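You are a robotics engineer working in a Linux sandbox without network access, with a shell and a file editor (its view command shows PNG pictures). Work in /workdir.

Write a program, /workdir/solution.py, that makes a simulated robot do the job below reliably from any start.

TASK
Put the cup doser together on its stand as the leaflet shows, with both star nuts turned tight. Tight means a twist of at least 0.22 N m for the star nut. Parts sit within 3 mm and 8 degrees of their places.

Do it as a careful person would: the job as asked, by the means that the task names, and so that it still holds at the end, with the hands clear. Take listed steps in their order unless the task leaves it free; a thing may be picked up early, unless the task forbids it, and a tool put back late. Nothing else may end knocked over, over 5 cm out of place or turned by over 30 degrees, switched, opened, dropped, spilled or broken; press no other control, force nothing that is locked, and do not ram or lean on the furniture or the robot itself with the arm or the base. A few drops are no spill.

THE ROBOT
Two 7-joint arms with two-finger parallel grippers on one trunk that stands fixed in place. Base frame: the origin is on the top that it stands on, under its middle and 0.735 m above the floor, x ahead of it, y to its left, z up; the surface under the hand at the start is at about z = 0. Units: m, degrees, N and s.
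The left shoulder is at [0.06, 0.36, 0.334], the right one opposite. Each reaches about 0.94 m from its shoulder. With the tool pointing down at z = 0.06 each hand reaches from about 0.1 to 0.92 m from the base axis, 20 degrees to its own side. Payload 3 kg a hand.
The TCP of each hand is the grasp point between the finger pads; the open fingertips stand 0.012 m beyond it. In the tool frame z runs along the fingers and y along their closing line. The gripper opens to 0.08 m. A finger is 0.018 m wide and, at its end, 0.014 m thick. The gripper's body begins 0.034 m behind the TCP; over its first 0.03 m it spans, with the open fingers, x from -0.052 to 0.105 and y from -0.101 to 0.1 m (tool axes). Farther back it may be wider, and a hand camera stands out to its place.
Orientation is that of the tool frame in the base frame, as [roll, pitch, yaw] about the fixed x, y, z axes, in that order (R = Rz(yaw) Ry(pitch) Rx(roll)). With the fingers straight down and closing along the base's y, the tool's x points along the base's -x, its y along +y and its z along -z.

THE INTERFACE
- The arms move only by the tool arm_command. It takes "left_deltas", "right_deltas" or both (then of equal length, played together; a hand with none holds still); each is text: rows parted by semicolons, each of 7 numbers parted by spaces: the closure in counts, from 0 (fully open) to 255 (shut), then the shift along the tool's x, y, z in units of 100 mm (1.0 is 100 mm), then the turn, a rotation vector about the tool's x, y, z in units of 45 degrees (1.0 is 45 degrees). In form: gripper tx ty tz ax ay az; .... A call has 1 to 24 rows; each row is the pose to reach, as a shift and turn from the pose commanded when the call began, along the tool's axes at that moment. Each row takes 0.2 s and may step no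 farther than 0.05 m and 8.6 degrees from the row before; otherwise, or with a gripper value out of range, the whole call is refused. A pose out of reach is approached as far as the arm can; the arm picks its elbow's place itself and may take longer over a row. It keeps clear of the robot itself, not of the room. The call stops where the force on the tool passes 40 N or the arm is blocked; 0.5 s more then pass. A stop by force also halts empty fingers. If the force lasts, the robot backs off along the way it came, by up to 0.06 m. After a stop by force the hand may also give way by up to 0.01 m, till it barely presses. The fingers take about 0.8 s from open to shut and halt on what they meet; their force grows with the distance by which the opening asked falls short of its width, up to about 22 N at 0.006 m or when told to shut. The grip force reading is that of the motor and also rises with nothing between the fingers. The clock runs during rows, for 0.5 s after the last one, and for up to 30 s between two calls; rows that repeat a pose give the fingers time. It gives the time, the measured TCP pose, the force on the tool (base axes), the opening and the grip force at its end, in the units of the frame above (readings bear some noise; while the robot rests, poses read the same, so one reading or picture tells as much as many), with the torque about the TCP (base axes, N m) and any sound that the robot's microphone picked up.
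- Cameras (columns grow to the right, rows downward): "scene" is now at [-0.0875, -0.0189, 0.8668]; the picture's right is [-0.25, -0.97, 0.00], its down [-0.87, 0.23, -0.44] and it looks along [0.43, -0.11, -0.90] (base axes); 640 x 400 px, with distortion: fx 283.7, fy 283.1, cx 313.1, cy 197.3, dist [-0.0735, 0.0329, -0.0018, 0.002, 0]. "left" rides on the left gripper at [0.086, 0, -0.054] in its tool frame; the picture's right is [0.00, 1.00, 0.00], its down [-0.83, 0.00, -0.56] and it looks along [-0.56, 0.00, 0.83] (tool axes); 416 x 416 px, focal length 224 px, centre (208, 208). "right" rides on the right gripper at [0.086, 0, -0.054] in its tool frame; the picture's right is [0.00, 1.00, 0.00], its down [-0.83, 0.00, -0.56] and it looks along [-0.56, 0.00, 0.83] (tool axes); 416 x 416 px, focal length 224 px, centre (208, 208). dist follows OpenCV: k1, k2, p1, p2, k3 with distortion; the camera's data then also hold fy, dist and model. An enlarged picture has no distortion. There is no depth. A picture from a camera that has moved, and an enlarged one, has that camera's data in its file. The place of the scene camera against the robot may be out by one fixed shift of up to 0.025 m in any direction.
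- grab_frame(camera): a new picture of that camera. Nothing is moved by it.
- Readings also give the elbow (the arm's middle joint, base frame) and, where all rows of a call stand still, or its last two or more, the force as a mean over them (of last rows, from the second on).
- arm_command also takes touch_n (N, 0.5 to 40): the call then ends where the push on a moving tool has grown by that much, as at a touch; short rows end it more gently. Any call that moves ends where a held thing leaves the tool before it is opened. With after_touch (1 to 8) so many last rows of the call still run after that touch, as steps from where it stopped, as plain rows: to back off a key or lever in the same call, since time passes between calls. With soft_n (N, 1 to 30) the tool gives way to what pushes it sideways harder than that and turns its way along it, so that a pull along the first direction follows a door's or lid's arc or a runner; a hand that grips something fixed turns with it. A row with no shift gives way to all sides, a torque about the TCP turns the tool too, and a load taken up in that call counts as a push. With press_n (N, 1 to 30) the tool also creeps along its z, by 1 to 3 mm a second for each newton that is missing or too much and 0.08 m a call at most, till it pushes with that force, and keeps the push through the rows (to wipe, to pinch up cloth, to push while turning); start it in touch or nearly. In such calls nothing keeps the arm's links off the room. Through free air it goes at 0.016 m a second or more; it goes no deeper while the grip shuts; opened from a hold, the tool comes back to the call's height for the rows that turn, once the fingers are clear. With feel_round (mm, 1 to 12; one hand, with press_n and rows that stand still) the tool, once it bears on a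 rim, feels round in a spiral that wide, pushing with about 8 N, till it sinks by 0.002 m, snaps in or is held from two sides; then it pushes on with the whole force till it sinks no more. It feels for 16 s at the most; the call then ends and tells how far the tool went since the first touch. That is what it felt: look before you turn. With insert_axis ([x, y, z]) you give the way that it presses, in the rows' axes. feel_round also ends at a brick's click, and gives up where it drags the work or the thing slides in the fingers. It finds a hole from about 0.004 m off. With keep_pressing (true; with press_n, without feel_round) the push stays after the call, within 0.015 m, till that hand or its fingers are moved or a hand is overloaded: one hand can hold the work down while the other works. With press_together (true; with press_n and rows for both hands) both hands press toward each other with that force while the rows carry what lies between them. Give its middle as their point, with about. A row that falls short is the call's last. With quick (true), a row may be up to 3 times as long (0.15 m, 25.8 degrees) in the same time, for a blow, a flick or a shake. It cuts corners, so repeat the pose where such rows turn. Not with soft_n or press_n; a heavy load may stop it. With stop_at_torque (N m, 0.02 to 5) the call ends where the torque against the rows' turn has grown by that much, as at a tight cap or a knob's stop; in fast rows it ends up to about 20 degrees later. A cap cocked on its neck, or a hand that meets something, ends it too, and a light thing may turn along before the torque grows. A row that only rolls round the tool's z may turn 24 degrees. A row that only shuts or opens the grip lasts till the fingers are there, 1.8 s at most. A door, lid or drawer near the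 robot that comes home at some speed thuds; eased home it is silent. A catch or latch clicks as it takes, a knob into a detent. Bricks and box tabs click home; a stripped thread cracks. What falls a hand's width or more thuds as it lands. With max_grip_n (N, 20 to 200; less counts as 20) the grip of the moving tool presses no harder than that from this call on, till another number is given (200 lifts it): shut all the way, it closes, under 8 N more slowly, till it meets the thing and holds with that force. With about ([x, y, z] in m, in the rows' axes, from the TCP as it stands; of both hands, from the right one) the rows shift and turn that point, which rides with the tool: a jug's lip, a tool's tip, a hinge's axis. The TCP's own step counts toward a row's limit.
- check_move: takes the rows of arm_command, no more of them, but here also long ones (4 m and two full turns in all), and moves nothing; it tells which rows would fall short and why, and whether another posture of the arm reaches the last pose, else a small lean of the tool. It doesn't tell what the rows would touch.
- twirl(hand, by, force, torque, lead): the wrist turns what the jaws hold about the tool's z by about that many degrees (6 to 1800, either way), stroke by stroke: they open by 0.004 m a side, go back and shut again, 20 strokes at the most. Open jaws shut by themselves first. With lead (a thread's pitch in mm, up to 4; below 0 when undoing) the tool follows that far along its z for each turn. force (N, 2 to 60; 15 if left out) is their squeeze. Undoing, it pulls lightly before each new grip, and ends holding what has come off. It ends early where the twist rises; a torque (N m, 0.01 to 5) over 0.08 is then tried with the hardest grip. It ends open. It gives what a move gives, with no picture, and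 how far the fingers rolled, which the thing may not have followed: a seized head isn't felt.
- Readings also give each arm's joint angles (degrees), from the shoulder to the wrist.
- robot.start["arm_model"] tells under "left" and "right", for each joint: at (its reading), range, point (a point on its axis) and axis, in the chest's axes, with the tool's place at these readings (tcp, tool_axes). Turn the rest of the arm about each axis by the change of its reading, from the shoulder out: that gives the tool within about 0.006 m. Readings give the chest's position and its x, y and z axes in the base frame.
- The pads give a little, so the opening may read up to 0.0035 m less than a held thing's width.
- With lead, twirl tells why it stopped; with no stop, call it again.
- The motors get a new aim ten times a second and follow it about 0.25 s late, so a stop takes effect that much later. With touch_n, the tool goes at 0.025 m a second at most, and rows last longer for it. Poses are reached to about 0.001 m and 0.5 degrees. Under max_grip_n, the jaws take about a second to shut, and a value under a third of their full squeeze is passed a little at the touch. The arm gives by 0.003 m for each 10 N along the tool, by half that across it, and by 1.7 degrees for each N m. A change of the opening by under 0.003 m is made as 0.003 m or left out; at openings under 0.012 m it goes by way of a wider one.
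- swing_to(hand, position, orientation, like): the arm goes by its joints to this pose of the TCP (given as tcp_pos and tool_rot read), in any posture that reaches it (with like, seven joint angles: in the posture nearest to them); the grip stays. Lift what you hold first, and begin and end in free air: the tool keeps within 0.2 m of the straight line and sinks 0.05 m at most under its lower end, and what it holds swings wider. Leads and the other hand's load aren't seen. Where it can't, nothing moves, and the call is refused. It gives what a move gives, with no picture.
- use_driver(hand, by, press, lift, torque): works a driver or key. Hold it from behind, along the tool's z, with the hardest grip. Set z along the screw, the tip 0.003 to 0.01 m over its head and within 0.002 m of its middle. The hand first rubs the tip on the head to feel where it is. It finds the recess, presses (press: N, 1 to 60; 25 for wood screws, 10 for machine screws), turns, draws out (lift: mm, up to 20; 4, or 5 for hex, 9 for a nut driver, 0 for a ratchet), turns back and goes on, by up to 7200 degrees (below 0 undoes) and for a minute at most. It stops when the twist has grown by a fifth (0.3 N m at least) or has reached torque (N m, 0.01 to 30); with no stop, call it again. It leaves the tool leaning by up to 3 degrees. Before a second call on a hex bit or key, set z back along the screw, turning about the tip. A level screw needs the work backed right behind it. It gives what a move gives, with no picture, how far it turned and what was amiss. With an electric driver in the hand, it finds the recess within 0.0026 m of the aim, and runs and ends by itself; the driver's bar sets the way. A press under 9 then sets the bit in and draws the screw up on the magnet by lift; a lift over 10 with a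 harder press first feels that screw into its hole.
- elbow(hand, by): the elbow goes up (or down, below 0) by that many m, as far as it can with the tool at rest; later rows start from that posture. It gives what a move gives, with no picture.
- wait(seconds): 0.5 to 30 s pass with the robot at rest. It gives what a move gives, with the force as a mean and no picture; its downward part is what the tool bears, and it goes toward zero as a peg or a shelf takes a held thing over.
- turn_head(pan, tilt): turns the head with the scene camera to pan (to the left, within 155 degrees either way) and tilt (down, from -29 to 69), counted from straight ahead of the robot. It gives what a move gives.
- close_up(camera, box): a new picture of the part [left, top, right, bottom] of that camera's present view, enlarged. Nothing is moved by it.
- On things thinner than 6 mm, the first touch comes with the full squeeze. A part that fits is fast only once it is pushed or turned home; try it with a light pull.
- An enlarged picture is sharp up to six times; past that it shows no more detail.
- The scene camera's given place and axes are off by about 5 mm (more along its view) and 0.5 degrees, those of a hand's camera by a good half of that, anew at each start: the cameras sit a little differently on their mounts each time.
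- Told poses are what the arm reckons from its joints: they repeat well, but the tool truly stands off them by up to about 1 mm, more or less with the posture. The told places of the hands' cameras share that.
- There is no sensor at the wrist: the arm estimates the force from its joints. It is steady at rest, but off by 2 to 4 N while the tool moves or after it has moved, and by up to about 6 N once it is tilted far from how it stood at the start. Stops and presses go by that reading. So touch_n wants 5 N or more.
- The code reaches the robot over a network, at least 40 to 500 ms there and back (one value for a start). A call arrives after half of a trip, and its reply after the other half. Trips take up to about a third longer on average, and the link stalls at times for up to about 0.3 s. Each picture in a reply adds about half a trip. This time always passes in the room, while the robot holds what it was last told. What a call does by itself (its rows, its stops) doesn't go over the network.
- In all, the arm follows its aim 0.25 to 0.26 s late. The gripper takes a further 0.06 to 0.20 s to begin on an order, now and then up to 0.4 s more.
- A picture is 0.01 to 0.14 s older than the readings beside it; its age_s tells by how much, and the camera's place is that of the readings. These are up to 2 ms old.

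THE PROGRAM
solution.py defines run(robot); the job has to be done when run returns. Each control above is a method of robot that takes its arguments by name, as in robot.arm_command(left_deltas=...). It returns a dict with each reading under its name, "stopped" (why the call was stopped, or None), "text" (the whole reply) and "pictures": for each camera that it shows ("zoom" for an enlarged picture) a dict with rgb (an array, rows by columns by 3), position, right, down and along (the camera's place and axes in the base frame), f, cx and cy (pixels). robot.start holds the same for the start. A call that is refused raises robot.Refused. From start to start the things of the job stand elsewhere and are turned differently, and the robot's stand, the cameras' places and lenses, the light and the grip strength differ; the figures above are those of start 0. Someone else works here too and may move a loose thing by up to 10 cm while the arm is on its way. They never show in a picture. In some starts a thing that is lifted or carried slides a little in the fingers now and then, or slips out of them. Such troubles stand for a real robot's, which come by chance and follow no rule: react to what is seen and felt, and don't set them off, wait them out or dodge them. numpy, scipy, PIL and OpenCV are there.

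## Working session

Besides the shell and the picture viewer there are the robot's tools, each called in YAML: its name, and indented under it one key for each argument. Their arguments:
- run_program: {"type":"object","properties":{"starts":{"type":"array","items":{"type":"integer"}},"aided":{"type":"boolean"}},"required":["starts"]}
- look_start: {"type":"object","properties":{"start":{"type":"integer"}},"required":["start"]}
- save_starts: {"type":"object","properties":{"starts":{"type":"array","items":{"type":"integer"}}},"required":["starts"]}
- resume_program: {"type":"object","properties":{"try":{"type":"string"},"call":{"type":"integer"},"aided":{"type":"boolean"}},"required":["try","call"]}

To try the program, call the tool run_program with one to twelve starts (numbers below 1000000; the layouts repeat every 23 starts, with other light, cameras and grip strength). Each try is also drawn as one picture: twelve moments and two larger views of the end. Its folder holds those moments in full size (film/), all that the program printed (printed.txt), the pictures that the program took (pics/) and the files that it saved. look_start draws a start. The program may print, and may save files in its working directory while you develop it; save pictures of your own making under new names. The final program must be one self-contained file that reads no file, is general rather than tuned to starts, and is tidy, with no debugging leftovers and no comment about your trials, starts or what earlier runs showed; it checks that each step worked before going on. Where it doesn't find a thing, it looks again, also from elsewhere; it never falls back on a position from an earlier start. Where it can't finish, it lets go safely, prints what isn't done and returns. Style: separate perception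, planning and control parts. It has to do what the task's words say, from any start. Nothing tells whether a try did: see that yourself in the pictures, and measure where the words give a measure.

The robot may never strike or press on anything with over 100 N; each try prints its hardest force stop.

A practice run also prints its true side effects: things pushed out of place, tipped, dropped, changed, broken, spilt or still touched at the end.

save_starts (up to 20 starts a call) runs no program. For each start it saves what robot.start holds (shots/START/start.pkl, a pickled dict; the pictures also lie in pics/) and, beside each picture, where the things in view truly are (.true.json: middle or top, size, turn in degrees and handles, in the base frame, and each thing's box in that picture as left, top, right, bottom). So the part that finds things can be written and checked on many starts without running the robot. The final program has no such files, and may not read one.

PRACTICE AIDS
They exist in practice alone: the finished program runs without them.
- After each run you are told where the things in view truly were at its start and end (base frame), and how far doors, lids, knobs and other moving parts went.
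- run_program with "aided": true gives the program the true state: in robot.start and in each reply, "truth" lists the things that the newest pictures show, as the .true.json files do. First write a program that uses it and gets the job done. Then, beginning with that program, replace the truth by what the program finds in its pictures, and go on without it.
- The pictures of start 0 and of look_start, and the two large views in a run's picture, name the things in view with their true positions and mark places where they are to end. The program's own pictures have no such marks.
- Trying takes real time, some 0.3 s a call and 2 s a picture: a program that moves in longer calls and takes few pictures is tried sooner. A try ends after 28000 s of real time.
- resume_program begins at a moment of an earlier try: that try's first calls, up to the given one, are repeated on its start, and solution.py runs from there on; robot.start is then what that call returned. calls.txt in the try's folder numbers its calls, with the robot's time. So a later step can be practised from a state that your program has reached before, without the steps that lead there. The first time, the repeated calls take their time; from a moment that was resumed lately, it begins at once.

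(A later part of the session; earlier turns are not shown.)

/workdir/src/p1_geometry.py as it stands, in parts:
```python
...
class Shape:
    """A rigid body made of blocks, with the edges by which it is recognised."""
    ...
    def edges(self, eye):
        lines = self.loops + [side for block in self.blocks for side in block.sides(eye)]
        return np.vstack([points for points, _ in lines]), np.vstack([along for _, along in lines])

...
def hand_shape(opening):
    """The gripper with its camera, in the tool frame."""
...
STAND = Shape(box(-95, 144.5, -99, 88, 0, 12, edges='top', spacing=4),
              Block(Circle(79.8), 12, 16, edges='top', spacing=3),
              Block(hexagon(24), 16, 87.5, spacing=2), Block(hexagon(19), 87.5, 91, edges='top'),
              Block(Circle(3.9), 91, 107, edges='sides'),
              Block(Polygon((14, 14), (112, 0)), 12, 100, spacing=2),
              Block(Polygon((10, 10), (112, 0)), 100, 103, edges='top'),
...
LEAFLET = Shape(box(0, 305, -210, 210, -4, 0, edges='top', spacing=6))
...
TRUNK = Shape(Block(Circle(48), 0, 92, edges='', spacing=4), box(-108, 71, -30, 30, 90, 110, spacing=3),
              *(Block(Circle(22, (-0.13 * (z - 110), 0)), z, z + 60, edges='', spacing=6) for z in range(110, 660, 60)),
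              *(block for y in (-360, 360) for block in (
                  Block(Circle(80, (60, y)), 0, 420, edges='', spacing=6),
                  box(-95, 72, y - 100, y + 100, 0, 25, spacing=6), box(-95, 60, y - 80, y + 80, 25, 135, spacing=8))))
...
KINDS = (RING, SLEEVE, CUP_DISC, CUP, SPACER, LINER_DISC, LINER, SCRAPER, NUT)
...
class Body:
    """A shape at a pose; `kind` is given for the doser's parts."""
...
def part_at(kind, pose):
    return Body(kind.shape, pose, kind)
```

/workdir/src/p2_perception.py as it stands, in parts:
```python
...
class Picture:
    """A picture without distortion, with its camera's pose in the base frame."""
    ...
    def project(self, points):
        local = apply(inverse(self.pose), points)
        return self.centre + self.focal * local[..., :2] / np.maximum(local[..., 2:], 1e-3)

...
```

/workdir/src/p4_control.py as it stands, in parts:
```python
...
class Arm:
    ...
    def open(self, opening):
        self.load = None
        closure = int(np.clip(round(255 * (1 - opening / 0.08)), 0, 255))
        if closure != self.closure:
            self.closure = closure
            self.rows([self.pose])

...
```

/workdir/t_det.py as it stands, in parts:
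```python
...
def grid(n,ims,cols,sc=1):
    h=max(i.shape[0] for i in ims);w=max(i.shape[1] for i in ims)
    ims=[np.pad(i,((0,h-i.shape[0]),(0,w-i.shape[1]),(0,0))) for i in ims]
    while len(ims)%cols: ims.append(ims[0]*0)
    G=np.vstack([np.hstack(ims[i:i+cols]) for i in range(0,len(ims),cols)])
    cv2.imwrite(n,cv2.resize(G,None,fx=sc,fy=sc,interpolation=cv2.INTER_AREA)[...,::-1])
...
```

```bash
cd /workdir && ls runs/014_start8 && grep -v swung runs/014_start8/printed.txt | cut -c1-220 | head -220
```

```text
calls.txt
film
film.png
log.pkl
pics
printed.txt
solution.py
[4]   straightened [-84.3   5.1  -6.   95.    0.6  79.9  -0.9]
[7]   straightened [-83.8   4.9  -6.5  95.1   0.4  80.   -0.3]
[16]   fit p3 survey stand sup 0.75 shown 1.00 d [ 0.48  0.43 -0.38] r [-0.39 -0.49 -0.19]
[20]   straightened [  54.8   17.    -0.1  118.2    0.    44.8 -125.3]
[24]   locate p9 calibrate stand sup 0.71 shown 1.00 d [-10.4   27.81  -2.34] r [-0.32 -0.15  0.97]
[24]   fit p9 calibrate stand sup 0.71 shown 1.00 d [ 0.   -0.   -0.01] r [-0.01 -0.01  0.01]
[28]   locate p10 calibrate stand sup 0.68 shown 0.94 d [ 4.12  0.94 -2.21] r [-0.01 -0.59 -0.19]
[28]   fit p10 calibrate stand sup 0.68 shown 0.94 d [0.01 0.   0.  ] r [ 0.   -0.01  0.01]
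[32]   locate p11 calibrate stand sup 0.75 shown 1.00 d [-1.26  3.97 -2.26] r [ 0.24 -0.17 -0.  ]
[32]   fit p11 calibrate stand sup 0.75 shown 1.00 d [0. 0. 0.] r [ 0. -0.  0.]
[32] calibrated [-0.8993  0.2977 -2.6287] [ 0.0466 -0.3373 -0.1188] [ 0.3907 -0.0896 -0.    ] -89.86833163640756
[32] take_stock  t=71.1 real=57 cpu=7
[35]   straightened [-84.5   5.   -5.7  94.6   0.8  80.4   0. ]
[41]   locate p12 calibrate stand sup 0.76 shown 1.00 d [ 2.58 -2.21 -0.9 ] r [-0.    0.08 -0.39]
[41]   fit p12 calibrate stand sup 0.76 shown 1.00 d [-0.    0.   -0.02] r [-0.01 -0.   -0.  ]
[45]   locate p13 calibrate stand sup 0.72 shown 0.86 d [-0.46  2.49 -0.61] r [-0.25 -0.19  0.13]
[45]   fit p13 calibrate stand sup 0.73 shown 0.86 d [ 0.01 -0.02  0.01] r [-0.02 -0.   -0.  ]
[49]   locate p14 calibrate stand sup 0.71 shown 1.00 d [-2.87 -0.14 -1.11] r [-0.06 -0.46 -0.01]
[49]   fit p14 calibrate stand sup 0.71 shown 1.00 d [ 0.    0.01 -0.01] r [ 0.   -0.01  0.01]
[49] calibrated [ 1.2935 -1.6893 -1.8848] [-0.2046 -0.0222  0.0173] [ 0.3916 -0.0907 -0.    ] -90.24311614153865
[52] clear_ahead [('thrust ring', [0.197, -0.014]), ('cup disc', [0.427, 0.188]), ('liner disc', [0.394, -0.39]), ('cup liner', [0.597, -0.514]), ('cup liner', [0.475, -0.513]), ('cup liner', [0.273, -0.339]), ('scraper'
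[52] fit_part ==== 0 post sleeve t=155.7 real=144 cpu=39
[55]   locate p16 review post sleeve sup 0.72 shown 1.00 col 0.23 d [-2.14 -0.32  0.19] r [0.05 0.15 2.8 ]
[55] grip right post sleeve [ 0.6563 -0.3763] cost 26.2 tilt 0 q [-24.4  25.2  23.6 116.4 -14.9  41.3 -37.6] t=163.8 real=150 cpu=39
[57]   locate p17 grip post sleeve sup 0.66 shown 1.00 col 0.18 d [ 0.   -0.09  0.84] r [-0.2   0.26 11.19]
[60] insert right w 0.0288 held [ 0.2746  0.     70.3583] t=175.6 real=160 cpu=40
[62]   fit p18 measure_load post sleeve sup 0.64 shown 0.91 col 0.16 d [ 1.02 -0.6  -0.24] r [-0.07  0.28 -0.05]
[62]   locate p18 measure_load post sleeve sup 0.70 shown 0.91 col 0.16 d [ 0.74 -0.44 -0.65] r [-0.38  0.75 -1.64]
[62]   fit p18 sight_seat stand sup 0.68 shown 0.76 d [ 0.29 -0.2   0.29] r [0.01 0.01 0.04]
[64]   fit p19 measure_load post sleeve sup 0.71 shown 0.91 col 0.16 d [-0.24  0.24  0.2 ] r [-0.05  0.04  0.01]
[64]   locate p19 measure_load post sleeve sup 0.73 shown 0.91 col 0.16 d [-0.32  0.29  0.11] r [-0.19  0.19  3.98]
[64]   fit p19 sight_seat stand sup 0.72 shown 0.56 d [ 0.07 -0.28  0.21] r [ 0.01 -0.01  0.01]
[73]   fit p20 sight_seat stand sup 0.58 shown 0.99 d [-0.03 -0.24  0.4 ] r [ 0.01 -0.01  0.03]
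NOT SEATED post sleeve 0.6521893524473625 0.0020078646449228302
[73] fit_part ==== 1 thrust ring t=205.4 real=202 cpu=41
[76]   locate p21 review thrust ring sup 0.83 shown 1.00 col 0.60 d [ 1.14 -0.57 -0.18] r [ 0.02  0.07 -4.56]
[76]   locate p21 review dosing cup sup 0.51 shown 1.00 col 0.86 d [0.42 0.1  0.64] r [ -0.03  -0.07 -12.4 ]
[76]   locate p21 review dosing cup sup 0.59 shown 0.99 col 0.59 d [ 0.16 -0.13  0.13] r [ 0.02 -0.02  0.83]
[76]   locate p21 review dosing cup sup 0.54 shown 1.00 col 0.58 d [ 0.02 -0.51 -0.14] r [0.07 0.07 5.91]
[76] grip right thrust ring [ 0.1985 -0.0149] cost 67.7 tilt 0 q [ 18.   -2.7  51.7 161.2   5.   20.5 -88. ] t=214.1 real=212 cpu=44
[78]   locate p22 grip thrust ring sup 0.80 shown 1.00 col 0.78 d [-0.36 -0.03 -0.19] r [-0.   -0.01 11.48]
[81] insert right w 0.0431 held [ 0.6609  0.     13.5923] t=228.9 real=223 cpu=44
[83]   fit p23 measure_load thrust ring sup 0.74 shown 0.90 col 0.78 d [ 1.34  0.84 -0.01] r [-0.07  0.03  0.01]
[83]   locate p23 measure_load thrust ring sup 0.74 shown 0.90 col 0.80 d [ 1.35  1.96 -0.78] r [-0.13  0.17 -3.25]
[83]   fit p23 sight_seat stand sup 0.70 shown 0.74 d [-0.11 -0.19  0.21] r [-0.02 -0.01  0.21]
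[85]   fit p24 measure_load thrust ring sup 0.83 shown 0.87 col 0.75 d [-0.18  0.93  0.15] r [0.04 0.02 0.04]
[85]   locate p24 measure_load thrust ring sup 0.82 shown 0.87 col 0.75 d [-0.18  1.08  0.05] r [ 0.03  0.1  -3.7 ]
[85]   fit p24 sight_seat stand sup 0.67 shown 0.56 d [-0.36 -0.28  0.07] r [ 0.   -0.02  0.24]
[93]   fit p25 sight_seat stand sup 0.70 shown 0.75 d [-0.31  0.34  0.11] r [-0.02  0.    0.22]
[93] fit_part ==== 2 cup disc t=252.2 real=251 cpu=45
[96]   locate p26 review cup disc sup 0.88 shown 1.00 col 0.79 d [ 2.27 -1.4   0.47] r [ 0.04 -0.04 -0.28]
[96] grip right cup disc [0.4291 0.1866] cost 41.8 tilt 0 q [ 26.8  40.6  33.1 100.8 -29.2  47.2 -21. ] t=258.8 real=257 cpu=47
[98]   locate p27 grip cup disc sup 0.82 shown 0.92 col 0.76 d [-0.26 -0.    0.66] r [-0.02 -0.06 -0.04]
[101] insert right w 0.0415 held [-0.7806  0.     27.139 ] t=271.9 real=268 cpu=47
[103]   fit p28 measure_load cup disc sup 0.69 shown 0.83 col 0.92 d [ 0.84 -0.79  0.11] r [ 0.18 -0.14 -0.03]
[103]   locate p28 measure_load cup disc sup 0.69 shown 0.83 col 0.92 d [ 0.83 -0.8   0.12] r [ 0.2  -0.16 -0.03]
[103]   fit p28 sight_seat stand sup 0.66 shown 0.32 d [-0.09 -0.27 -0.21] r [ 0.01 -0.04  0.07]
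[105]   fit p29 measure_load cup disc sup 0.66 shown 0.83 col 0.91 d [-0.06 -0.07  0.05] r [-0.02  0.05  0.04]
[105]   locate p29 measure_load cup disc sup 0.66 shown 0.83 col 0.91 d [-0.06 -0.08  0.06] r [-0.02  0.06  0.04]
[105]   fit p29 sight_seat stand sup 0.69 shown 0.16 d [-0.22 -0.45 -0.12] r [-0.   -0.02  0.13]
[113]   fit p30 sight_seat stand sup 0.49 shown 0.76 d [-0.24 -0.03  0.28] r [ 0.02 -0.05  0.05]
[113] fit_part ==== 3 dosing cup t=295.5 real=296 cpu=48
[116]   locate p31 review dosing cup sup 0.63 shown 1.00 col 0.50 d [ 2.44 -0.83  0.19] r [ 0.1  -0.08  7.27]
[116]   locate p31 review dosing cup sup 0.61 shown 1.00 col 0.23 d [ 3.42  0.49 -2.87] r [ 0.22 -0.08 -2.55]
[116] grip right dosing cup [0.2942 0.3466] cost 12.3 tilt 0 q [ 41.8  61.   45.9  72.9 -44.6  64.  -18.4] t=305.4 real=304 cpu=50
[118]   locate p32 grip dosing cup sup 0.80 shown 1.00 col 0.29 d [-0.45 -0.48  0.61] r [ 0.19  0.01 -2.04]
[121] insert right w 0.0288 held [ 0.6454  0.     38.2937] t=317.7 real=315 cpu=50
[123]   fit p33 measure_load dosing cup sup 0.54 shown 0.87 col 0.35 d [ 1.31  0.51 -0.15] r [ 0.16 -0.01  0.02]
[123]   locate p33 measure_load dosing cup sup 0.56 shown 0.87 col 0.36 d [ 2.33  2.65 -1.42] r [ 0.87 -0.05  2.91]
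[123]   fit p33 sight_seat cup disc sup 0.67 shown 0.71 col 0.97 d [0.06 0.55 0.22] r [ 0.01 -0.   -0.  ]
[125]   fit p34 measure_load dosing cup sup 0.63 shown 0.87 col 0.62 d [ 0.77  0.29 -0.15] r [ 0.24 -0.09  0.03]
[125]   locate p34 measure_load dosing cup sup 0.63 shown 0.86 col 0.62 d [ 1.27  1.26 -0.77] r [ 0.58 -0.12 -1.83]
[125]   fit p34 sight_seat cup disc sup 0.71 shown 0.20 col 0.65 d [-0.25 -0.61  0.78] r [ 0.01 -0.01  0.19]
[133]   fit p35 sight_seat cup disc sup 0.60 shown 0.84 col 0.96 d [0.41 0.42 0.13] r [-0.    0.   -0.33]
NOT SEATED dosing cup 0.5702527529574631 -0.0022775740481129434
[133] fit_part ==== 4 dosing cup t=343.7 real=349 cpu=50
[136]   locate p36 review dosing cup sup 0.53 shown 1.00 col 0.64 d [ 0.58 -0.73  0.02] r [ 0.06 -0.04  2.75]
[136]   locate p36 review dosing cup sup 0.55 shown 1.00 col 0.55 d [ 0.82 -1.9  -0.63] r [-0.02  0.1  -3.59]
[136] grip right dosing cup [0.1075 0.0685] cost 10.5 tilt 0 q [ 19.1  12.5  60.4 149.8 -25.2  26.1 -86.4] t=352.9 real=357 cpu=52
[138]   locate p37 grip dosing cup sup 0.77 shown 1.00 col 0.29 d [0.31 0.14 0.47] r [0.04 0.18 2.29]
[141] insert right w 0.0288 held [-0.0229  0.     38.3283] t=365.5 real=369 cpu=52
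[144]   fit p38 measure_load dosing cup sup 0.31 shown 0.84 col 0.53 d [1.45 0.13 0.18] r [-0.03 -0.05 -0.01]
[144]   locate p38 measure_load dosing cup sup 0.60 shown 0.83 col 0.54 d [ 4.41 -0.6  -0.53] r [ 0.08 -1.05  0.06]
[144]   fit p38 sight_seat cup disc sup 0.80 shown 0.38 col 0.84 d [ 0.04  0.15 -0.02] r [ 0.01 -0.   -0.15]
[146]   fit p39 measure_load dosing cup sup 0.67 shown 0.84 col 0.74 d [-0.24  0.46  0.03] r [0.04 0.06 0.1 ]
[146]   locate p39 measure_load dosing cup sup 0.66 shown 0.84 col 0.74 d [ 0.23  0.48 -0.32] r [0.12 0.12 3.11]
[146]   fit p39 sight_seat cup disc sup 0.65 shown 0.12 col 0.57 d [-0.66 -0.55 -0.14] r [0. 0. 1.]
[150]   call arm_command {'touch_n': 6} stopped: stopped in row 5 (right hand): the force on the tool changed by as much as was asked; the commanded pose now lies on the row's line, as far along as the tool got [0.4347, 
[151]   call arm_command {'press_n': 8, 'feel_round': 3} stopped: stopped in row 3 (right hand): it sank and bears again, or is held from two sides; the commanded pose is now the measured one [0.4368, -0.1176, 0.0554] F 
[154]   fit p40 sight_seat cup disc sup 0.67 shown 0.77 col 0.88 d [-0.51  0.4  -0.11] r [-0.   -0.   -0.14]
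[154] fit_part ==== 5 dosing cup t=397.4 real=424 cpu=53
[158]   straightened [-83.3   4.8  -7.1  95.4   0.8  79.6  -0.4]
[161]   locate p41 review dosing cup sup 0.60 shown 1.00 col 0.68 d [ 0.91 -1.49 -0.4 ] r [-0.06  0.04 13.25]
[161]   locate p41 review dosing cup sup 0.62 shown 0.76 col 0.72 d [-4.57 -3.45 -1.34] r [-0.24  0.4   3.86]
[161] grip left dosing cup [0.4898 0.4181] cost 6.3 tilt 0 q [-34.9   6.7  25.7 149.9  -7.1  24.2 -35.9] t=421.6 real=443 cpu=55
[163]   locate p42 grip dosing cup sup 0.53 shown 1.00 col 0.58 d [ 2.3  -0.97 -2.19] r [ 0.04 -0.12  7.02]
[166] insert left w 0.0288 held [ 0.3114  0.     37.8941] t=434.0 real=454 cpu=55
[168]   fit p43 measure_load dosing cup sup 0.52 shown 0.84 col 0.30 d [-0.15  0.18  0.39] r [-0.25  0.12  0.01]
[168]   locate p43 measure_load dosing cup sup 0.61 shown 0.83 col 0.30 d [-0.8  -1.12  2.17] r [ 0.36 -0.41 -0.12]
[168]   fit p43 sight_seat cup disc sup 0.85 shown 0.36 col 0.95 d [-1.42  1.32 -0.06] r [-0.   -0.01  0.1 ]
[170]   fit p44 measure_load dosing cup sup 0.64 shown 0.83 col 0.39 d [-0.02 -0.24  0.16] r [-0.07  0.06  0.01]
[170]   locate p44 measure_load dosing cup sup 0.63 shown 0.83 col 0.38 d [ 0.11 -0.18  0.16] r [-0.03 -0.04  1.96]
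[170]   fit p44 sight_seat cup disc sup 0.87 shown 0.09 col 0.81 d [-0.79  0.96 -0.23] r [-0.    0.01  1.16]
[178]   fit p45 sight_seat cup disc sup 0.75 shown 0.69 col 0.94 d [-1.49  1.31 -0.18] r [-0.01 -0.   -1.13]
NOT SEATED dosing cup 0.6170628687971321 -0.002218665503682056
[178] fit_part ==== 6 dosing cup t=459.5 real=497 cpu=56
[182]   locate p46 review dosing cup sup 0.59 shown 1.00 col 0.58 d [-0.38  0.84 -0.2 ] r [-0.01  0.07 -2.73]
[182]   locate p46 review cup liner sup 0.78 shown 0.90 col 0.84 d [ 0.33  0.42 -0.04] r [-0.03 -0.05 11.42]
[182]   locate p46 review dosing cup sup 0.56 shown 0.87 col 0.64 d [-2.38  2.3  -0.7 ] r [ 0.01  0.04 -0.17]
[182]   locate p46 review star nut sup 0.72 shown 0.98 col 1.00 d [0.35 5.17 3.15] r [ 0.04 -0.03  0.65]
[182] grip left dosing cup [ 0.2163 -0.1133] cost 5.5 tilt 0 q [ 38.2  16.5  31.6 137.5 -17.1  29.3 -29.9] t=471.0 real=508 cpu=57
[184]   locate p47 grip dosing cup sup 0.52 shown 1.00 col 0.58 d [-0.47 -1.73 -1.33] r [ 0.01 -0.27  8.56]
[187] insert left w 0.0288 held [-0.2199  0.     38.832 ] t=483.8 real=519 cpu=58
[189]   fit p48 measure_load dosing cup sup 0.62 shown 0.85 col 0.30 d [-0.22  0.19  0.43] r [0.35 0.22 0.04]
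[189]   locate p48 measure_load dosing cup sup 0.63 shown 0.85 col 0.30 d [-0.13 -0.14  0.82] r [0.51 0.46 2.65]
[189]   fit p48 sight_seat cup disc sup 0.82 shown 0.39 col 0.93 d [-1.08  1.   -0.06] r [ 0.   -0.01 -0.23]
[191]   fit p49 measure_load dosing cup sup 0.65 shown 0.85 col 0.17 d [-0.05 -0.06  0.42] r [0.14 0.1  0.03]
[191]   locate p49 measure_load dosing cup sup 0.64 shown 0.84 col 0.17 d [ 0.15 -0.37  0.79] r [0.25 0.2  2.6 ]
[191]   fit p49 sight_seat cup disc sup 0.81 shown 0.11 col 0.95 d [-0.53  1.4  -0.02] r [-0.    0.    0.92]
[195]   call arm_command {'touch_n': 6} stopped: stopped in row 5 (left hand): the force on the tool changed by as much as was asked; the commanded pose now lies on the row's line, as far along as the tool got [0.3907, -
[196]   call arm_command {'press_n': 8, 'feel_round': 3} stopped: stopped in row 3 (left hand): it sank and bears again, or is held from two sides; the commanded pose is now the measured one [0.39, -0.0323, 0.0538] F [-0
[199]   fit p50 sight_seat cup disc sup 0.75 shown 0.61 col 0.91 d [-0.91  1.3  -0.32] r [-0.   -0.   -0.53]
[199] fit_part ==== 7 dosing cup t=515.4 real=585 cpu=58
[203]   locate p51 review dosing cup sup 0.66 shown 1.00 col 0.63 d [ 1.98  0.96 -0.26] r [-0.12  0.04  0.79]
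[203] grip left dosing cup [0.3682 0.4081] cost 10.3 tilt 0 q [-21.  -10.8  15.  172.3   9.2  18.3 -71.5] t=526.7 real=595 cpu=60
[205]   locate p52 grip dosing cup sup 0.52 shown 1.00 col 0.60 d [ 1.03 -1.17 -0.98] r [-0.13  0.37 -9.11]
[208] insert left w 0.0295 held [-0.2268  0.     37.6832] t=538.8 real=604 cpu=60
[210]   fit p53 measure_load dosing cup sup 0.66 shown 0.84 col 0.47 d [ 0.01 -0.33  0.41] r [ 0.03  0.46 -0.07]
[210]   locate p53 measure_load dosing cup sup 0.66 shown 0.84 col 0.47 d [ 0.14 -0.25  0.67] r [0.22 0.71 0.57]
[210]   fit p53 sight_seat cup disc sup 0.77 shown 0.37 col 0.87 d [-1.02  1.11 -0.1 ] r [ 0.01 -0.01 -0.25]
[212]   fit p54 measure_load dosing cup sup 0.71 shown 0.84 col 0.68 d [0.5  0.2  0.19] r [ 0.1   0.15 -0.12]
[212]   locate p54 measure_load dosing cup sup 0.71 shown 0.84 col 0.68 d [0.92 0.34 0.55] r [0.41 0.22 0.63]
[212]   fit p54 sight_seat cup disc sup 0.71 shown 0.13 col 0.62 d [-1.03  0.7   0.14] r [ 0.    0.   -0.25]
[216]   call arm_command {'touch_n': 6} stopped: stopped in row 5 (left hand): the force on the tool changed by as much as was asked; the commanded pose now lies on the row's line, as far along as the tool got [0.3426, -
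[217]   call arm_command {'press_n': 8, 'feel_round': 3} stopped: stopped in row 3 (left hand): it sank and bears again, or is held from two sides; the commanded pose is now the measured one [0.3396, -0.0617, 0.0532] F [
[220]   fit p55 sight_seat cup disc sup 0.60 shown 0.55 col 0.90 d [0.04 0.84 0.16] r [ 0.01  0.   -0.08]
NOT SEATED dosing cup 0.6963706229885982 0.0020841108510579846
[220] fit_part ==== 8 dosing cup t=570.3 real=655 cpu=60
[223]   locate p56 review dosing cup sup 0.59 shown 1.00 col 0.60 d [ 1.45  0.22 -0.23] r [-0.05  0.16  1.16]
[223] grip left dosing cup [ 0.1283 -0.0258] cost 18.8 tilt 0 q [   7.1    2.5   71.6  157.9   -6.7   21.4 -146.8] t=576.6 real=661 cpu=61
[225]   locate p57 grip dosing cup sup 0.69 shown 1.00 col 0.31 d [-0.03  0.71 -0.63] r [0.07 0.2  0.18]
[228] insert left w 0.0291 held [ 0.4867  0.     38.3293] t=589.2 real=672 cpu=62
[230]   fit p58 measure_load dosing cup sup 0.62 shown 0.84 col 0.53 d [-0.33 -1.15  0.22] r [-0.39  0.26  0.02]
[230]   locate p58 measure_load dosing cup sup 0.64 shown 0.84 col 0.53 d [-0.44 -1.14  0.37] r [-0.62  0.66  4.13]
[230]   fit p58 sight_seat cup disc sup 0.63 shown 0.26 col 0.80 d [-0.32  0.98 -0.06] r [-0.   -0.    0.21]
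[232]   fit p59 measure_load dosing cup sup 0.66 shown 0.84 col 0.81 d [0.49 0.09 0.33] r [-0.1   0.07  0.02]
[232]   locate p59 measure_load dosing cup sup 0.63 shown 0.84 col 0.81 d [ 0.39 -0.18  0.3 ] r [-0.33  0.2  -2.22]
[232]   fit p59 sight_seat cup disc sup 0.64 shown 0.12 col 0.44 d [-1.08  1.38 -0.06] r [ 0.   -0.    1.29]
[236]   call arm_command {'touch_n': 6} stopped: stopped in row 6 (left hand): the force on the tool changed by as much as was asked; the commanded pose now lies on the row's line, as far along as the tool got [0.3423, -
[237]   call arm_command {'press_n': 8, 'feel_round': 3} stopped: stopped in row 3 (left hand): it sank and bears again, or is held from two sides; the commanded pose is now the measured one [0.3443, -0.1199, 0.0538] F [
[240]   fit p60 sight_seat cup disc sup 0.52 shown 0.47 col 0.74 d [-0.99  1.14 -0.09] r [ 0.01 -0.   -0.84]
[240] fit_part ==== 9 dose spacer t=629.2 real=762 cpu=62
[245]   straightened [-79.8   5.  -10.6  95.    0.8  79.9  -0.8]
[248]   straightened [ 80.6  64.6 -90.4 164.7  82.4  65.7  50.5]
[249]   locate p61 review dose spacer sup 0.84 shown 1.00 col 0.63 d [-0.67  0.35  0.18] r [-0.07  0.1  -2.94]
[249] grip right dose spacer [ 0.3252 -0.5188] cost 32.2 tilt 0 q [ 80.6  64.6 -90.4 164.7  82.4  65.7  50.5] t=663.0 real=787 cpu=64
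[251]   locate p62 grip dose spacer sup 0.81 shown 1.00 col 0.88 d [-0.08 -0.36  0.04] r [ 0.1  -0.09  3.91]
[254] insert right w 0.0406 held [ 0.3772  0.     16.8564] t=676.8 real=798 cpu=64
[258]   fit p63 measure_load dose spacer sup 0.77 shown 0.90 col 0.86 d [1.14 0.04 0.15] r [0.01 0.01 0.01]
[258]   locate p63 measure_load dose spacer sup 0.78 shown 0.90 col 0.86 d [1.17 0.27 0.01] r [-0.04  0.09 -1.73]
[258]   fit p63 sight_seat stand sup 0.65 shown 0.45 d [-0.14  0.11  0.21] r [-0.01 -0.03  0.22]
[260]   fit p64 measure_load dose spacer sup 0.74 shown 0.87 col 0.83 d [-0.03  0.44  0.05] r [-0.01  0.    0.02]
[260]   locate p64 measure_load dose spacer sup 0.74 shown 0.87 col 0.83 d [-0.01  0.62 -0.06] r [-0.02 -0.03 -1.83]
[260]   fit p64 sight_seat stand sup 0.61 shown 0.28 d [-0.16 -0.26  0.24] r [ 0.01 -0.02  0.21]
[268]   fit p65 sight_seat stand sup 0.57 shown 0.47 d [ 0.11 -0.02  0.14] r [-0.01 -0.01  0.17]
[268] fit_part ==== 10 liner disc t=709.9 real=837 cpu=65
[271]   locate p66 review liner disc sup 0.90 shown 1.00 col 0.87 d [ 0.27 -1.52  1.35] r [ 0.08 -0.09 -0.32]
[271]   locate p66 review cup liner sup 0.69 shown 0.84 col 0.83 d [-0.14  1.91 -0.68] r [ 0.02 -0.04 -5.96]
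[271] grip right liner disc [ 0.3938 -0.3911] cost 9.3 tilt 0 q [ 113.3   16.  -108.3  165.7   39.2   24.7  -65.6] t=718.0 real=845 cpu=67
[273]   locate p67 grip liner disc sup 0.80 shown 0.89 col 0.84 d [0.08 0.4  1.07] r [ 0.06 -0.05  0.01]
[276] insert right w 0.0418 held [ 0.4026  0.     24.8317] t=731.6 real=857 cpu=67
[278]   fit p68 measure_load liner disc sup 0.76 shown 0.82 col 0.93 d [ 1.36 -1.05 -0.03] r [-0.06 -0.07 -0.09]
[278]   locate p68 measure_load liner disc sup 0.76 shown 0.82 col 0.93 d [ 1.36 -1.06 -0.03] r [-0.06 -0.08 -0.09]
[278]   fit p68 sight_seat stand sup 0.58 shown 0.16 d [ 0.04 -0.21  0.05] r [-0.01 -0.    0.12]
[280]   fit p69 measure_load liner disc sup 0.77 shown 0.81 col 0.93 d [-0.09  0.09  0.17] r [-0.01  0.02  0.05]
[280]   locate p69 measure_load liner disc sup 0.77 shown 0.81 col 0.93 d [-0.08  0.06  0.19] r [-0.01  0.03  0.04]
[280]   fit p69 sight_seat stand sup 0.68 shown 0.12 d [ 0.03 -0.32  0.18] r [ 0.   -0.01  0.15]
[288]   fit p70 sight_seat stand sup 0.31 shown 0.43 d [-0.13 -0.2   0.  ] r [-0.01 -0.01  0.2 ]
Trying again: the stand is not where it was.
[291]   straightened [-85.5   5.3  -4.8  94.6   0.4  80.4  -0.5]
[299] take_stock  t=769.9 real=908 cpu=68
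[303]   straightened [-83.5   4.8  -7.   95.1   0.9  80.   -0.9]
[314]   straightened [-81.2   5.1  -9.2  95.    0.8  80.   -0.5]
[323]   straightened [-86.1   4.7  -4.1  95.1   0.1  80.2   0. ]
[327]   straightened [-80.8   4.8  -9.8  95.5   1.   79.7  -0.5]
[335] take_stock  t=906.1 real=1038 cpu=112
[339]   straightened [-80.5   5.  -10.   95.1   1.   80.   -0.8]
[350]   straightened [-85.6   5.   -4.6  95.    0.3  80.1  -0.5]
[359]   straightened [-80.4   4.8 -10.4  95.4   1.3  79.9  -0.8]
[363]   straightened [-80.7   5.2 -10.   95.1   1.2  79.8  -0.7]
[371] take_stock  t=1044.3 real=1155 cpu=160
[375]   straightened [-85.8   5.1  -4.3  94.8   0.2  80.2  -0.2]
[386]   straightened [-83.4   4.8  -6.9  95.3   0.5  79.6  -0.2]
[395]   straightened [-82.3   4.9  -8.1  95.1   0.5  79.9  -0.5]
Trying again: no liner disc was found.
[399]   straightened [-80.5   4.7 -10.2  95.7   1.2  79.5  -0.9]
[407] take_stock  t=1182.5 real=1264 cpu=207
[411]   straightened [-77.5   4.7 -13.   95.5   1.   79.6  -0.9]
[422]   straightened [-80.5   5.1 -10.1  95.    1.1  79.9  -0.7]
[431]   straightened [-79.4   4.9 -10.9  95.1   0.7  80.   -0.6]
[435]   straightened [-84.5   5.2  -5.8  94.7   0.5  80.2  -0.5]
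[443] take_stock  t=1318.2 real=1370 cpu=251
[447]   straightened [-84.4   5.2  -6.   94.8   0.7  80.2  -0.5]
[458]   straightened [-79.7   5.1 -10.8  95.    0.7  79.9  -0.5]
[467]   straightened [-84.    5.   -6.   94.8   0.2  80.4  -0.1]
[471]   straightened [-81.6   5.1  -8.9  95.1   0.9  79.8  -0.7]
[479] take_stock  t=1453.5 real=1483 cpu=295
[483]   straightened [-79.    5.6 -11.7  94.5   1.3  80.4  -1.1]
[494]   straightened [-85.6   5.   -4.6  95.1   0.3  79.7  -0.3]
[503]   straightened [-82.5   4.6  -7.7  95.2   0.5  80.   -0.2]
Trying again: no liner disc was found.
[507]   straightened [-82.    4.6  -8.6  95.7   1.   79.4  -0.6]
[515] take_stock  t=1586.2 real=1604 cpu=337
[519]   straightened [-82.9   4.9  -7.4  95.2   0.6  79.9  -0.6]
[530]   straightened [-87.    4.9  -3.2  95.3   0.3  79.9  -0.5]
[539]   straightened [-85.4   4.9  -5.   95.4   0.5  79.6  -0.4]
[543]   straightened [-82.4   4.9  -7.9  95.    0.6  80.   -0.5]
[551] take_stock  t=1721.3 real=1732 cpu=381
[555]   straightened [-82.9   5.2  -7.3  94.6   0.6  80.4  -0.3]
[566]   straightened [-85.9   5.   -4.3  95.    0.4  80.1  -0.7]
```

```bash
cd /workdir && cat resume.py build.sh; ls; ls runs; cat t_det.py | head -60
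```

```text
import sys,pickle
S=pickle.load(open(f'runs/{sys.argv[1]}/log.pkl','rb'))['states']
for call,s in S.items():
    if s['seat']==int(sys.argv[2]): pickle.dump(s,open('resume.pkl','wb')); print('call',call,'t',s['t'])
#!/bin/bash
cd /workdir; cat src/p[1-9]_*.py > solution.py; [ "$1" = final ] || cat src/dev_tail.py >> solution.py; python3 -c "import solution" && wc -l solution.py
build.sh
devlib.py
dump.py
exp1.py
exp2.py
exp3.py
fd2.py
fd3.py
fd4.py
fd5.py
fitdims.py
kin.py
meas.py
mont.py
par.pkl
pics
resume.pkl
resume.py
runs
shots
solution.py
src
start0
t_det.py
t_parts.py
t_plan.py
t_stand.py
v
002_start0
003_start8
004_start10
005_start8
006_start8
007_start0
007_start1
007_start10
007_start11
007_start2
007_start3
007_start4
007_start5
007_start6
007_start7
007_start8
007_start9
008_start8
009_start8
010_start8
011_start8
012_start8
013_start8
014_start8
import sys,time,pickle,json,re
exec(open('src/p1_geometry.py').read()+open('src/p2_perception.py').read())
def draw(pic,bodies,others=(),sc=1.0,labels=None):
    im=cv2.resize(pic.rgb,None,fx=sc,fy=sc,interpolation=cv2.INTER_CUBIC) if sc!=1 else pic.rgb.copy()
    for i,b in enumerate(bodies):
        P,_,_=pic.edges(b,others)
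        for u in pic.project(P): cv2.circle(im,tuple((((u+.5)*sc-.5)*8).astype(int)),4,(255,0,255),-1,cv2.LINE_AA,3)
        if labels: cv2.putText(im,labels[i],tuple((pic.project(b.middle)*sc+[-20,-22]).astype(int)),0,0.4,(255,255,0))
    return im
def grid(n,ims,cols,sc=1):
    h=max(i.shape[0] for i in ims);w=max(i.shape[1] for i in ims)
    ims=[np.pad(i,((0,h-i.shape[0]),(0,w-i.shape[1]),(0,0))) for i in ims]
    while len(ims)%cols: ims.append(ims[0]*0)
    G=np.vstack([np.hstack(ims[i:i+cols]) for i in range(0,len(ims),cols)])
    cv2.imwrite(n,cv2.resize(G,None,fx=sc,fy=sc,interpolation=cv2.INTER_AREA)[...,::-1])
if __name__=='__main__':
    s=int(sys.argv[1])
    L=pickle.load(open(f'runs/007_start{s}/log.pkl','rb'))
    ims=[]
    for e in [L[i] for i in (2,3,4,7)]:
        pic=Picture.from_reply(e['pic']); allm=[]
        for k in KINDS:
            t=time.time(); M=search(pic,k,upright_poses(k),lambda p,r: p[0]<0.8+r)
            M.sort(key=lambda m:-m.support)
            print(k.name,round(time.time()-t,1),[(m.body.middle[:2].round(3).tolist(),round(float(m.support),2),round(float(pic.colour_share(m.body,k.colour)),2)) for m in M[:5]])
        print()
```

View /workdir/runs/014_start8/film.png

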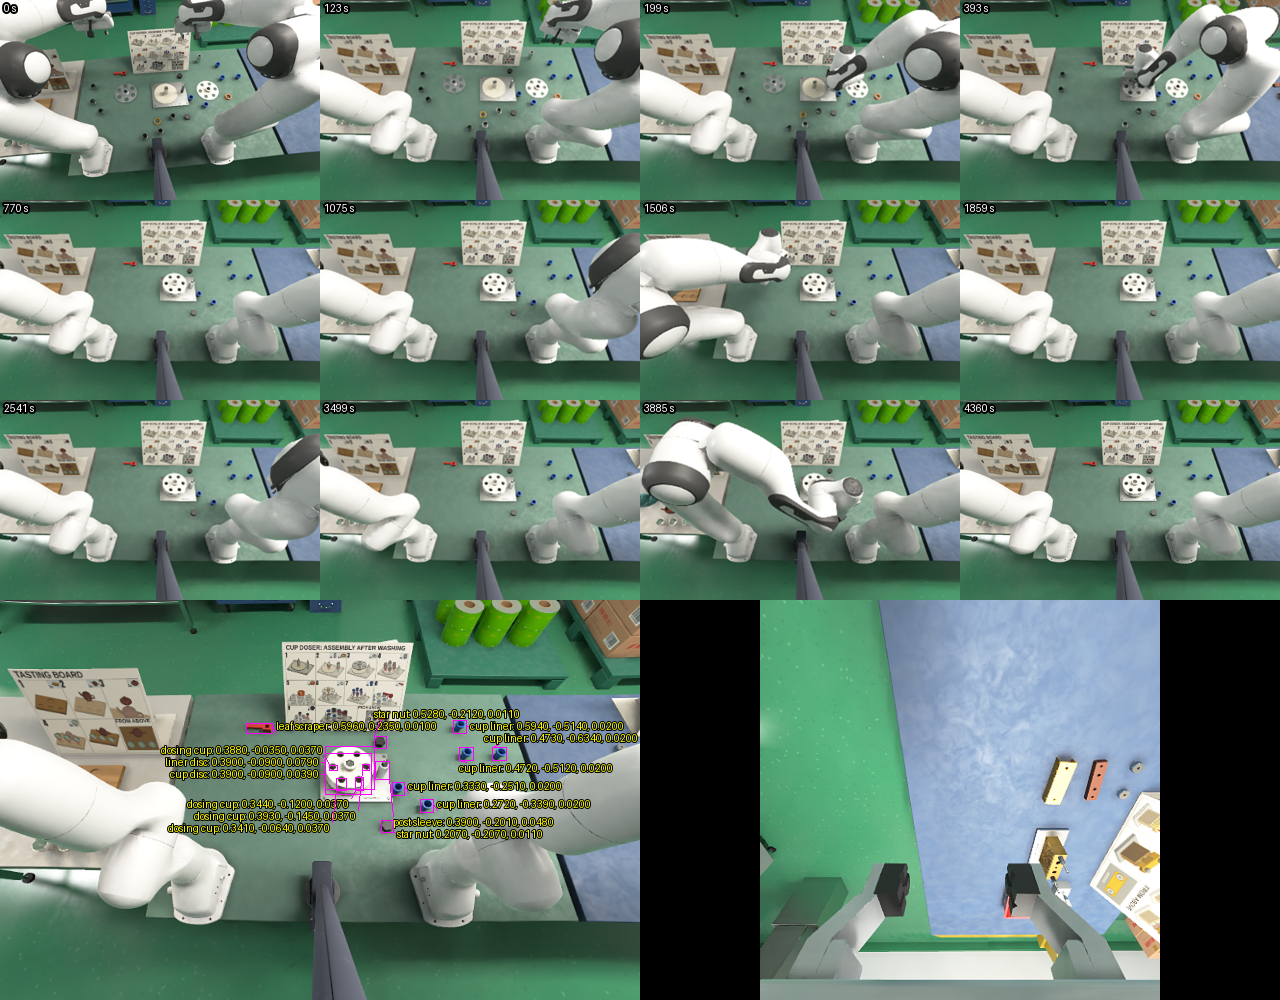

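```bash
cd /workdir && cat > t_log.py <<'EOF'
"""usage: t_log.py RUN out.png pic... : draws logged fits on logged pictures"""
import sys,pickle
exec(open('t_det.py').read().split("if __name__")[0])
KN={k.name:k for k in KINDS}
def body_of(name,pose):
    if isinstance(name,tuple): return Body(Shape(*hand_shape(round(name[1],3)).blocks[:7]),pose)
    if name in KN: return part_at(KN[name],pose)
    return Body({'stand':STAND,'leaflet':LEAFLET,'trunk':TRUNK}[name],pose)
def load(run): return pickle.load(open(f'runs/{run}/log.pkl','rb'))
def pic_of(L,i):
    p=L['pics'][i]; return Picture(cv2.imdecode(p['jpg'],1),p['pose'],p['focal'],p['centre'])
if __name__=='__main__':
    L=load(sys.argv[1]); ims=[]
    for a in sys.argv[3:]:
        raw=a.endswith('r'); i=int(a.rstrip('r')); pic=pic_of(L,i); im=pic.rgb.copy()
        last={}
        for f in L['fits']:
            if f['pic']==i: last[(str(f['name']),tuple(f['start'][:3,3].round(2)))]=f
        if not raw:
          for f in last.values():
            P,_,_=pic.edges(body_of(f['name'],f['pose']),[body_of(*o) for o in f['others']])
            for u in pic.project(P): cv2.circle(im,tuple((u*8).astype(int)),6,(255,0,255),-1,cv2.LINE_AA,3)
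        cv2.putText(im,a,(5,20),0,0.7,(255,255,0),2)
        ims.append(im)
    cols=min(len(ims),2 if len(ims)<=4 else 3); w=max(i.shape[1] for i in ims)
    grid(sys.argv[2],ims,cols,min(1,1700/(cols*w)))
EOF
python3 t_log.py 014_start8 v/a.png 39 49 54 59 69 70; python3 - <<'EOF'
import pickle
L=pickle.load(open('/workdir/runs/014_start8/log.pkl','rb'))
for i in list(range(145,153))+list(range(191,198)):
    c,a,r=L['calls'][i]
    s='left' if 'left_deltas' in a else 'right'
    print(i+1,c,{k:v for k,v in a.items() if 'deltas' not in k},r.get('t'),r.get(s+'_tcp_pos'),r.get(s+'_tool_rot'),r.get(s+'_ft_force'),r.get(s+'_wrist_torque'))
print(L['calls'][150][2]['text'])
EOF
```

```text
146 close_up {'camera': 'right', 'box': [118, 168, 293, 343]} None None None None None
147 arm_command {} 383.1 [0.4354, -0.1189, 0.0732] [179.9, -1.1, 179.3] [0.1, -0.2, -0.5] [-0.04, 0.13, 0.03]
148 arm_command {} 384.5 [0.4355, -0.1188, 0.073] [-179.6, -1.1, 179.3] [-0.3, 0.2, -1.0] [-0.09, 0.05, 0.02]
149 arm_command {} 385.9 [0.4345, -0.1177, 0.0726] [-179.6, -1.1, 179.3] [1.4, 0.0, 0.0] [0.06, 0.1, 0.0]
150 arm_command {'touch_n': 6} 388.1 [0.4347, -0.1177, 0.0702] [179.9, -1.1, 179.3] [1.8, 1.6, 1.8] [0.07, 0.22, -0.09]
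151 arm_command {'press_n': 8, 'feel_round': 3} 393.3 [0.4368, -0.1176, 0.0554] [179.7, -0.2, 179.3] [1.4, 0.6, 2.3] [-0.1, 0.07, -0.01]
152 arm_command {} 394.7 [0.4367, -0.1177, 0.0553] [179.7, -0.2, 179.3] [1.4, 0.7, 1.7] [-0.14, 0.07, 0.0]
153 arm_command {} 397.4 [0.4374, -0.1173, 0.1834] [179.6, -0.2, 179.3] [0.5, 0.2, -0.8] [0.05, 0.04, -0.26]
192 arm_command {} 498.0 [0.3903, -0.0345, 0.0724] [179.8, -0.5, -60.3] [0.3, 1.4, -1.9] [-0.01, -0.01, 0.08]
193 arm_command {} 499.5 [0.3909, -0.0344, 0.0718] [180.0, -1.2, -60.3] [0.5, 1.3, -1.6] [-0.05, -0.05, 0.11]
194 arm_command {} 500.9 [0.3902, -0.0342, 0.0727] [-179.8, -0.7, -60.3] [0.7, 1.9, -2.0] [-0.11, 0.04, 0.04]
195 arm_command {'touch_n': 6} 503.0 [0.3907, -0.0344, 0.0692] [-179.8, -0.8, -60.3] [0.2, 1.2, -1.3] [-0.02, -0.07, 0.06]
196 arm_command {'press_n': 8, 'feel_round': 3} 511.3 [0.39, -0.0323, 0.0538] [179.2, -0.7, -60.6] [-0.3, 0.6, 1.3] [-0.12, 0.07, -0.01]
197 arm_command {} 512.7 [0.39, -0.0321, 0.0533] [179.2, -0.7, -60.6] [-0.3, 0.6, -1.1] [-0.11, 0.01, -0.04]
198 arm_command {} 515.4 [0.3892, -0.0317, 0.1834] [179.3, -0.8, -60.6] [-0.6, -0.3, -1.6] [0.08, -0.11, -0.06]
t: 393.3
left_tcp_pos: [0.0606, 0.9506, 0.4515]
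left_tool_rot: [-179.7, 0.0, -89.7]
left_ft_force: [-0.2, 0.5, -1.6]
left_mean force: [-0.2, 0.54, -1.66]
left_wrist_torque: [0.07, -0.06, 0.04]
left_width: 0.08
left_gripper_force: 0.0
left_joint angles: [-84.0, 5.1, -6.3, 94.6, 0.8, 80.4, -0.1]
left_elbow: [0.062, 0.4699, 0.642]
right_tcp_pos: [0.4368, -0.1176, 0.0554]
right_tool_rot: [179.7, -0.2, 179.3]
right_ft_force: [1.4, 0.6, 2.3]
right_mean force: [0.7, -0.7, 5.19]
right_wrist_torque: [-0.1, 0.07, -0.01]
right_width: 0.0288
right_gripper_force: 29.2
right_joint angles: [5.5, 20.0, 22.7, 145.2, -24.3, 17.7, 50.9]
right_elbow: [0.2359, -0.311, 0.6048]
right joints allow a turn about the tool's z of: [130.0, -290.0]
the right tool went since the first touch: [0.0021, 0.0005, -0.0147]
chest position: [-0.0001, 0.0001, 0.334]
chest axes: [[1.0, 0.0, 0.0], [0.0, 1.0, 0.0], [0.0, 0.0, 1.0]]
head pan, tilt: [-0.1, 64.9]
stopped in row 3 (right hand): it sank and bears again, or is held from two sides; the commanded pose is now the measured one
```

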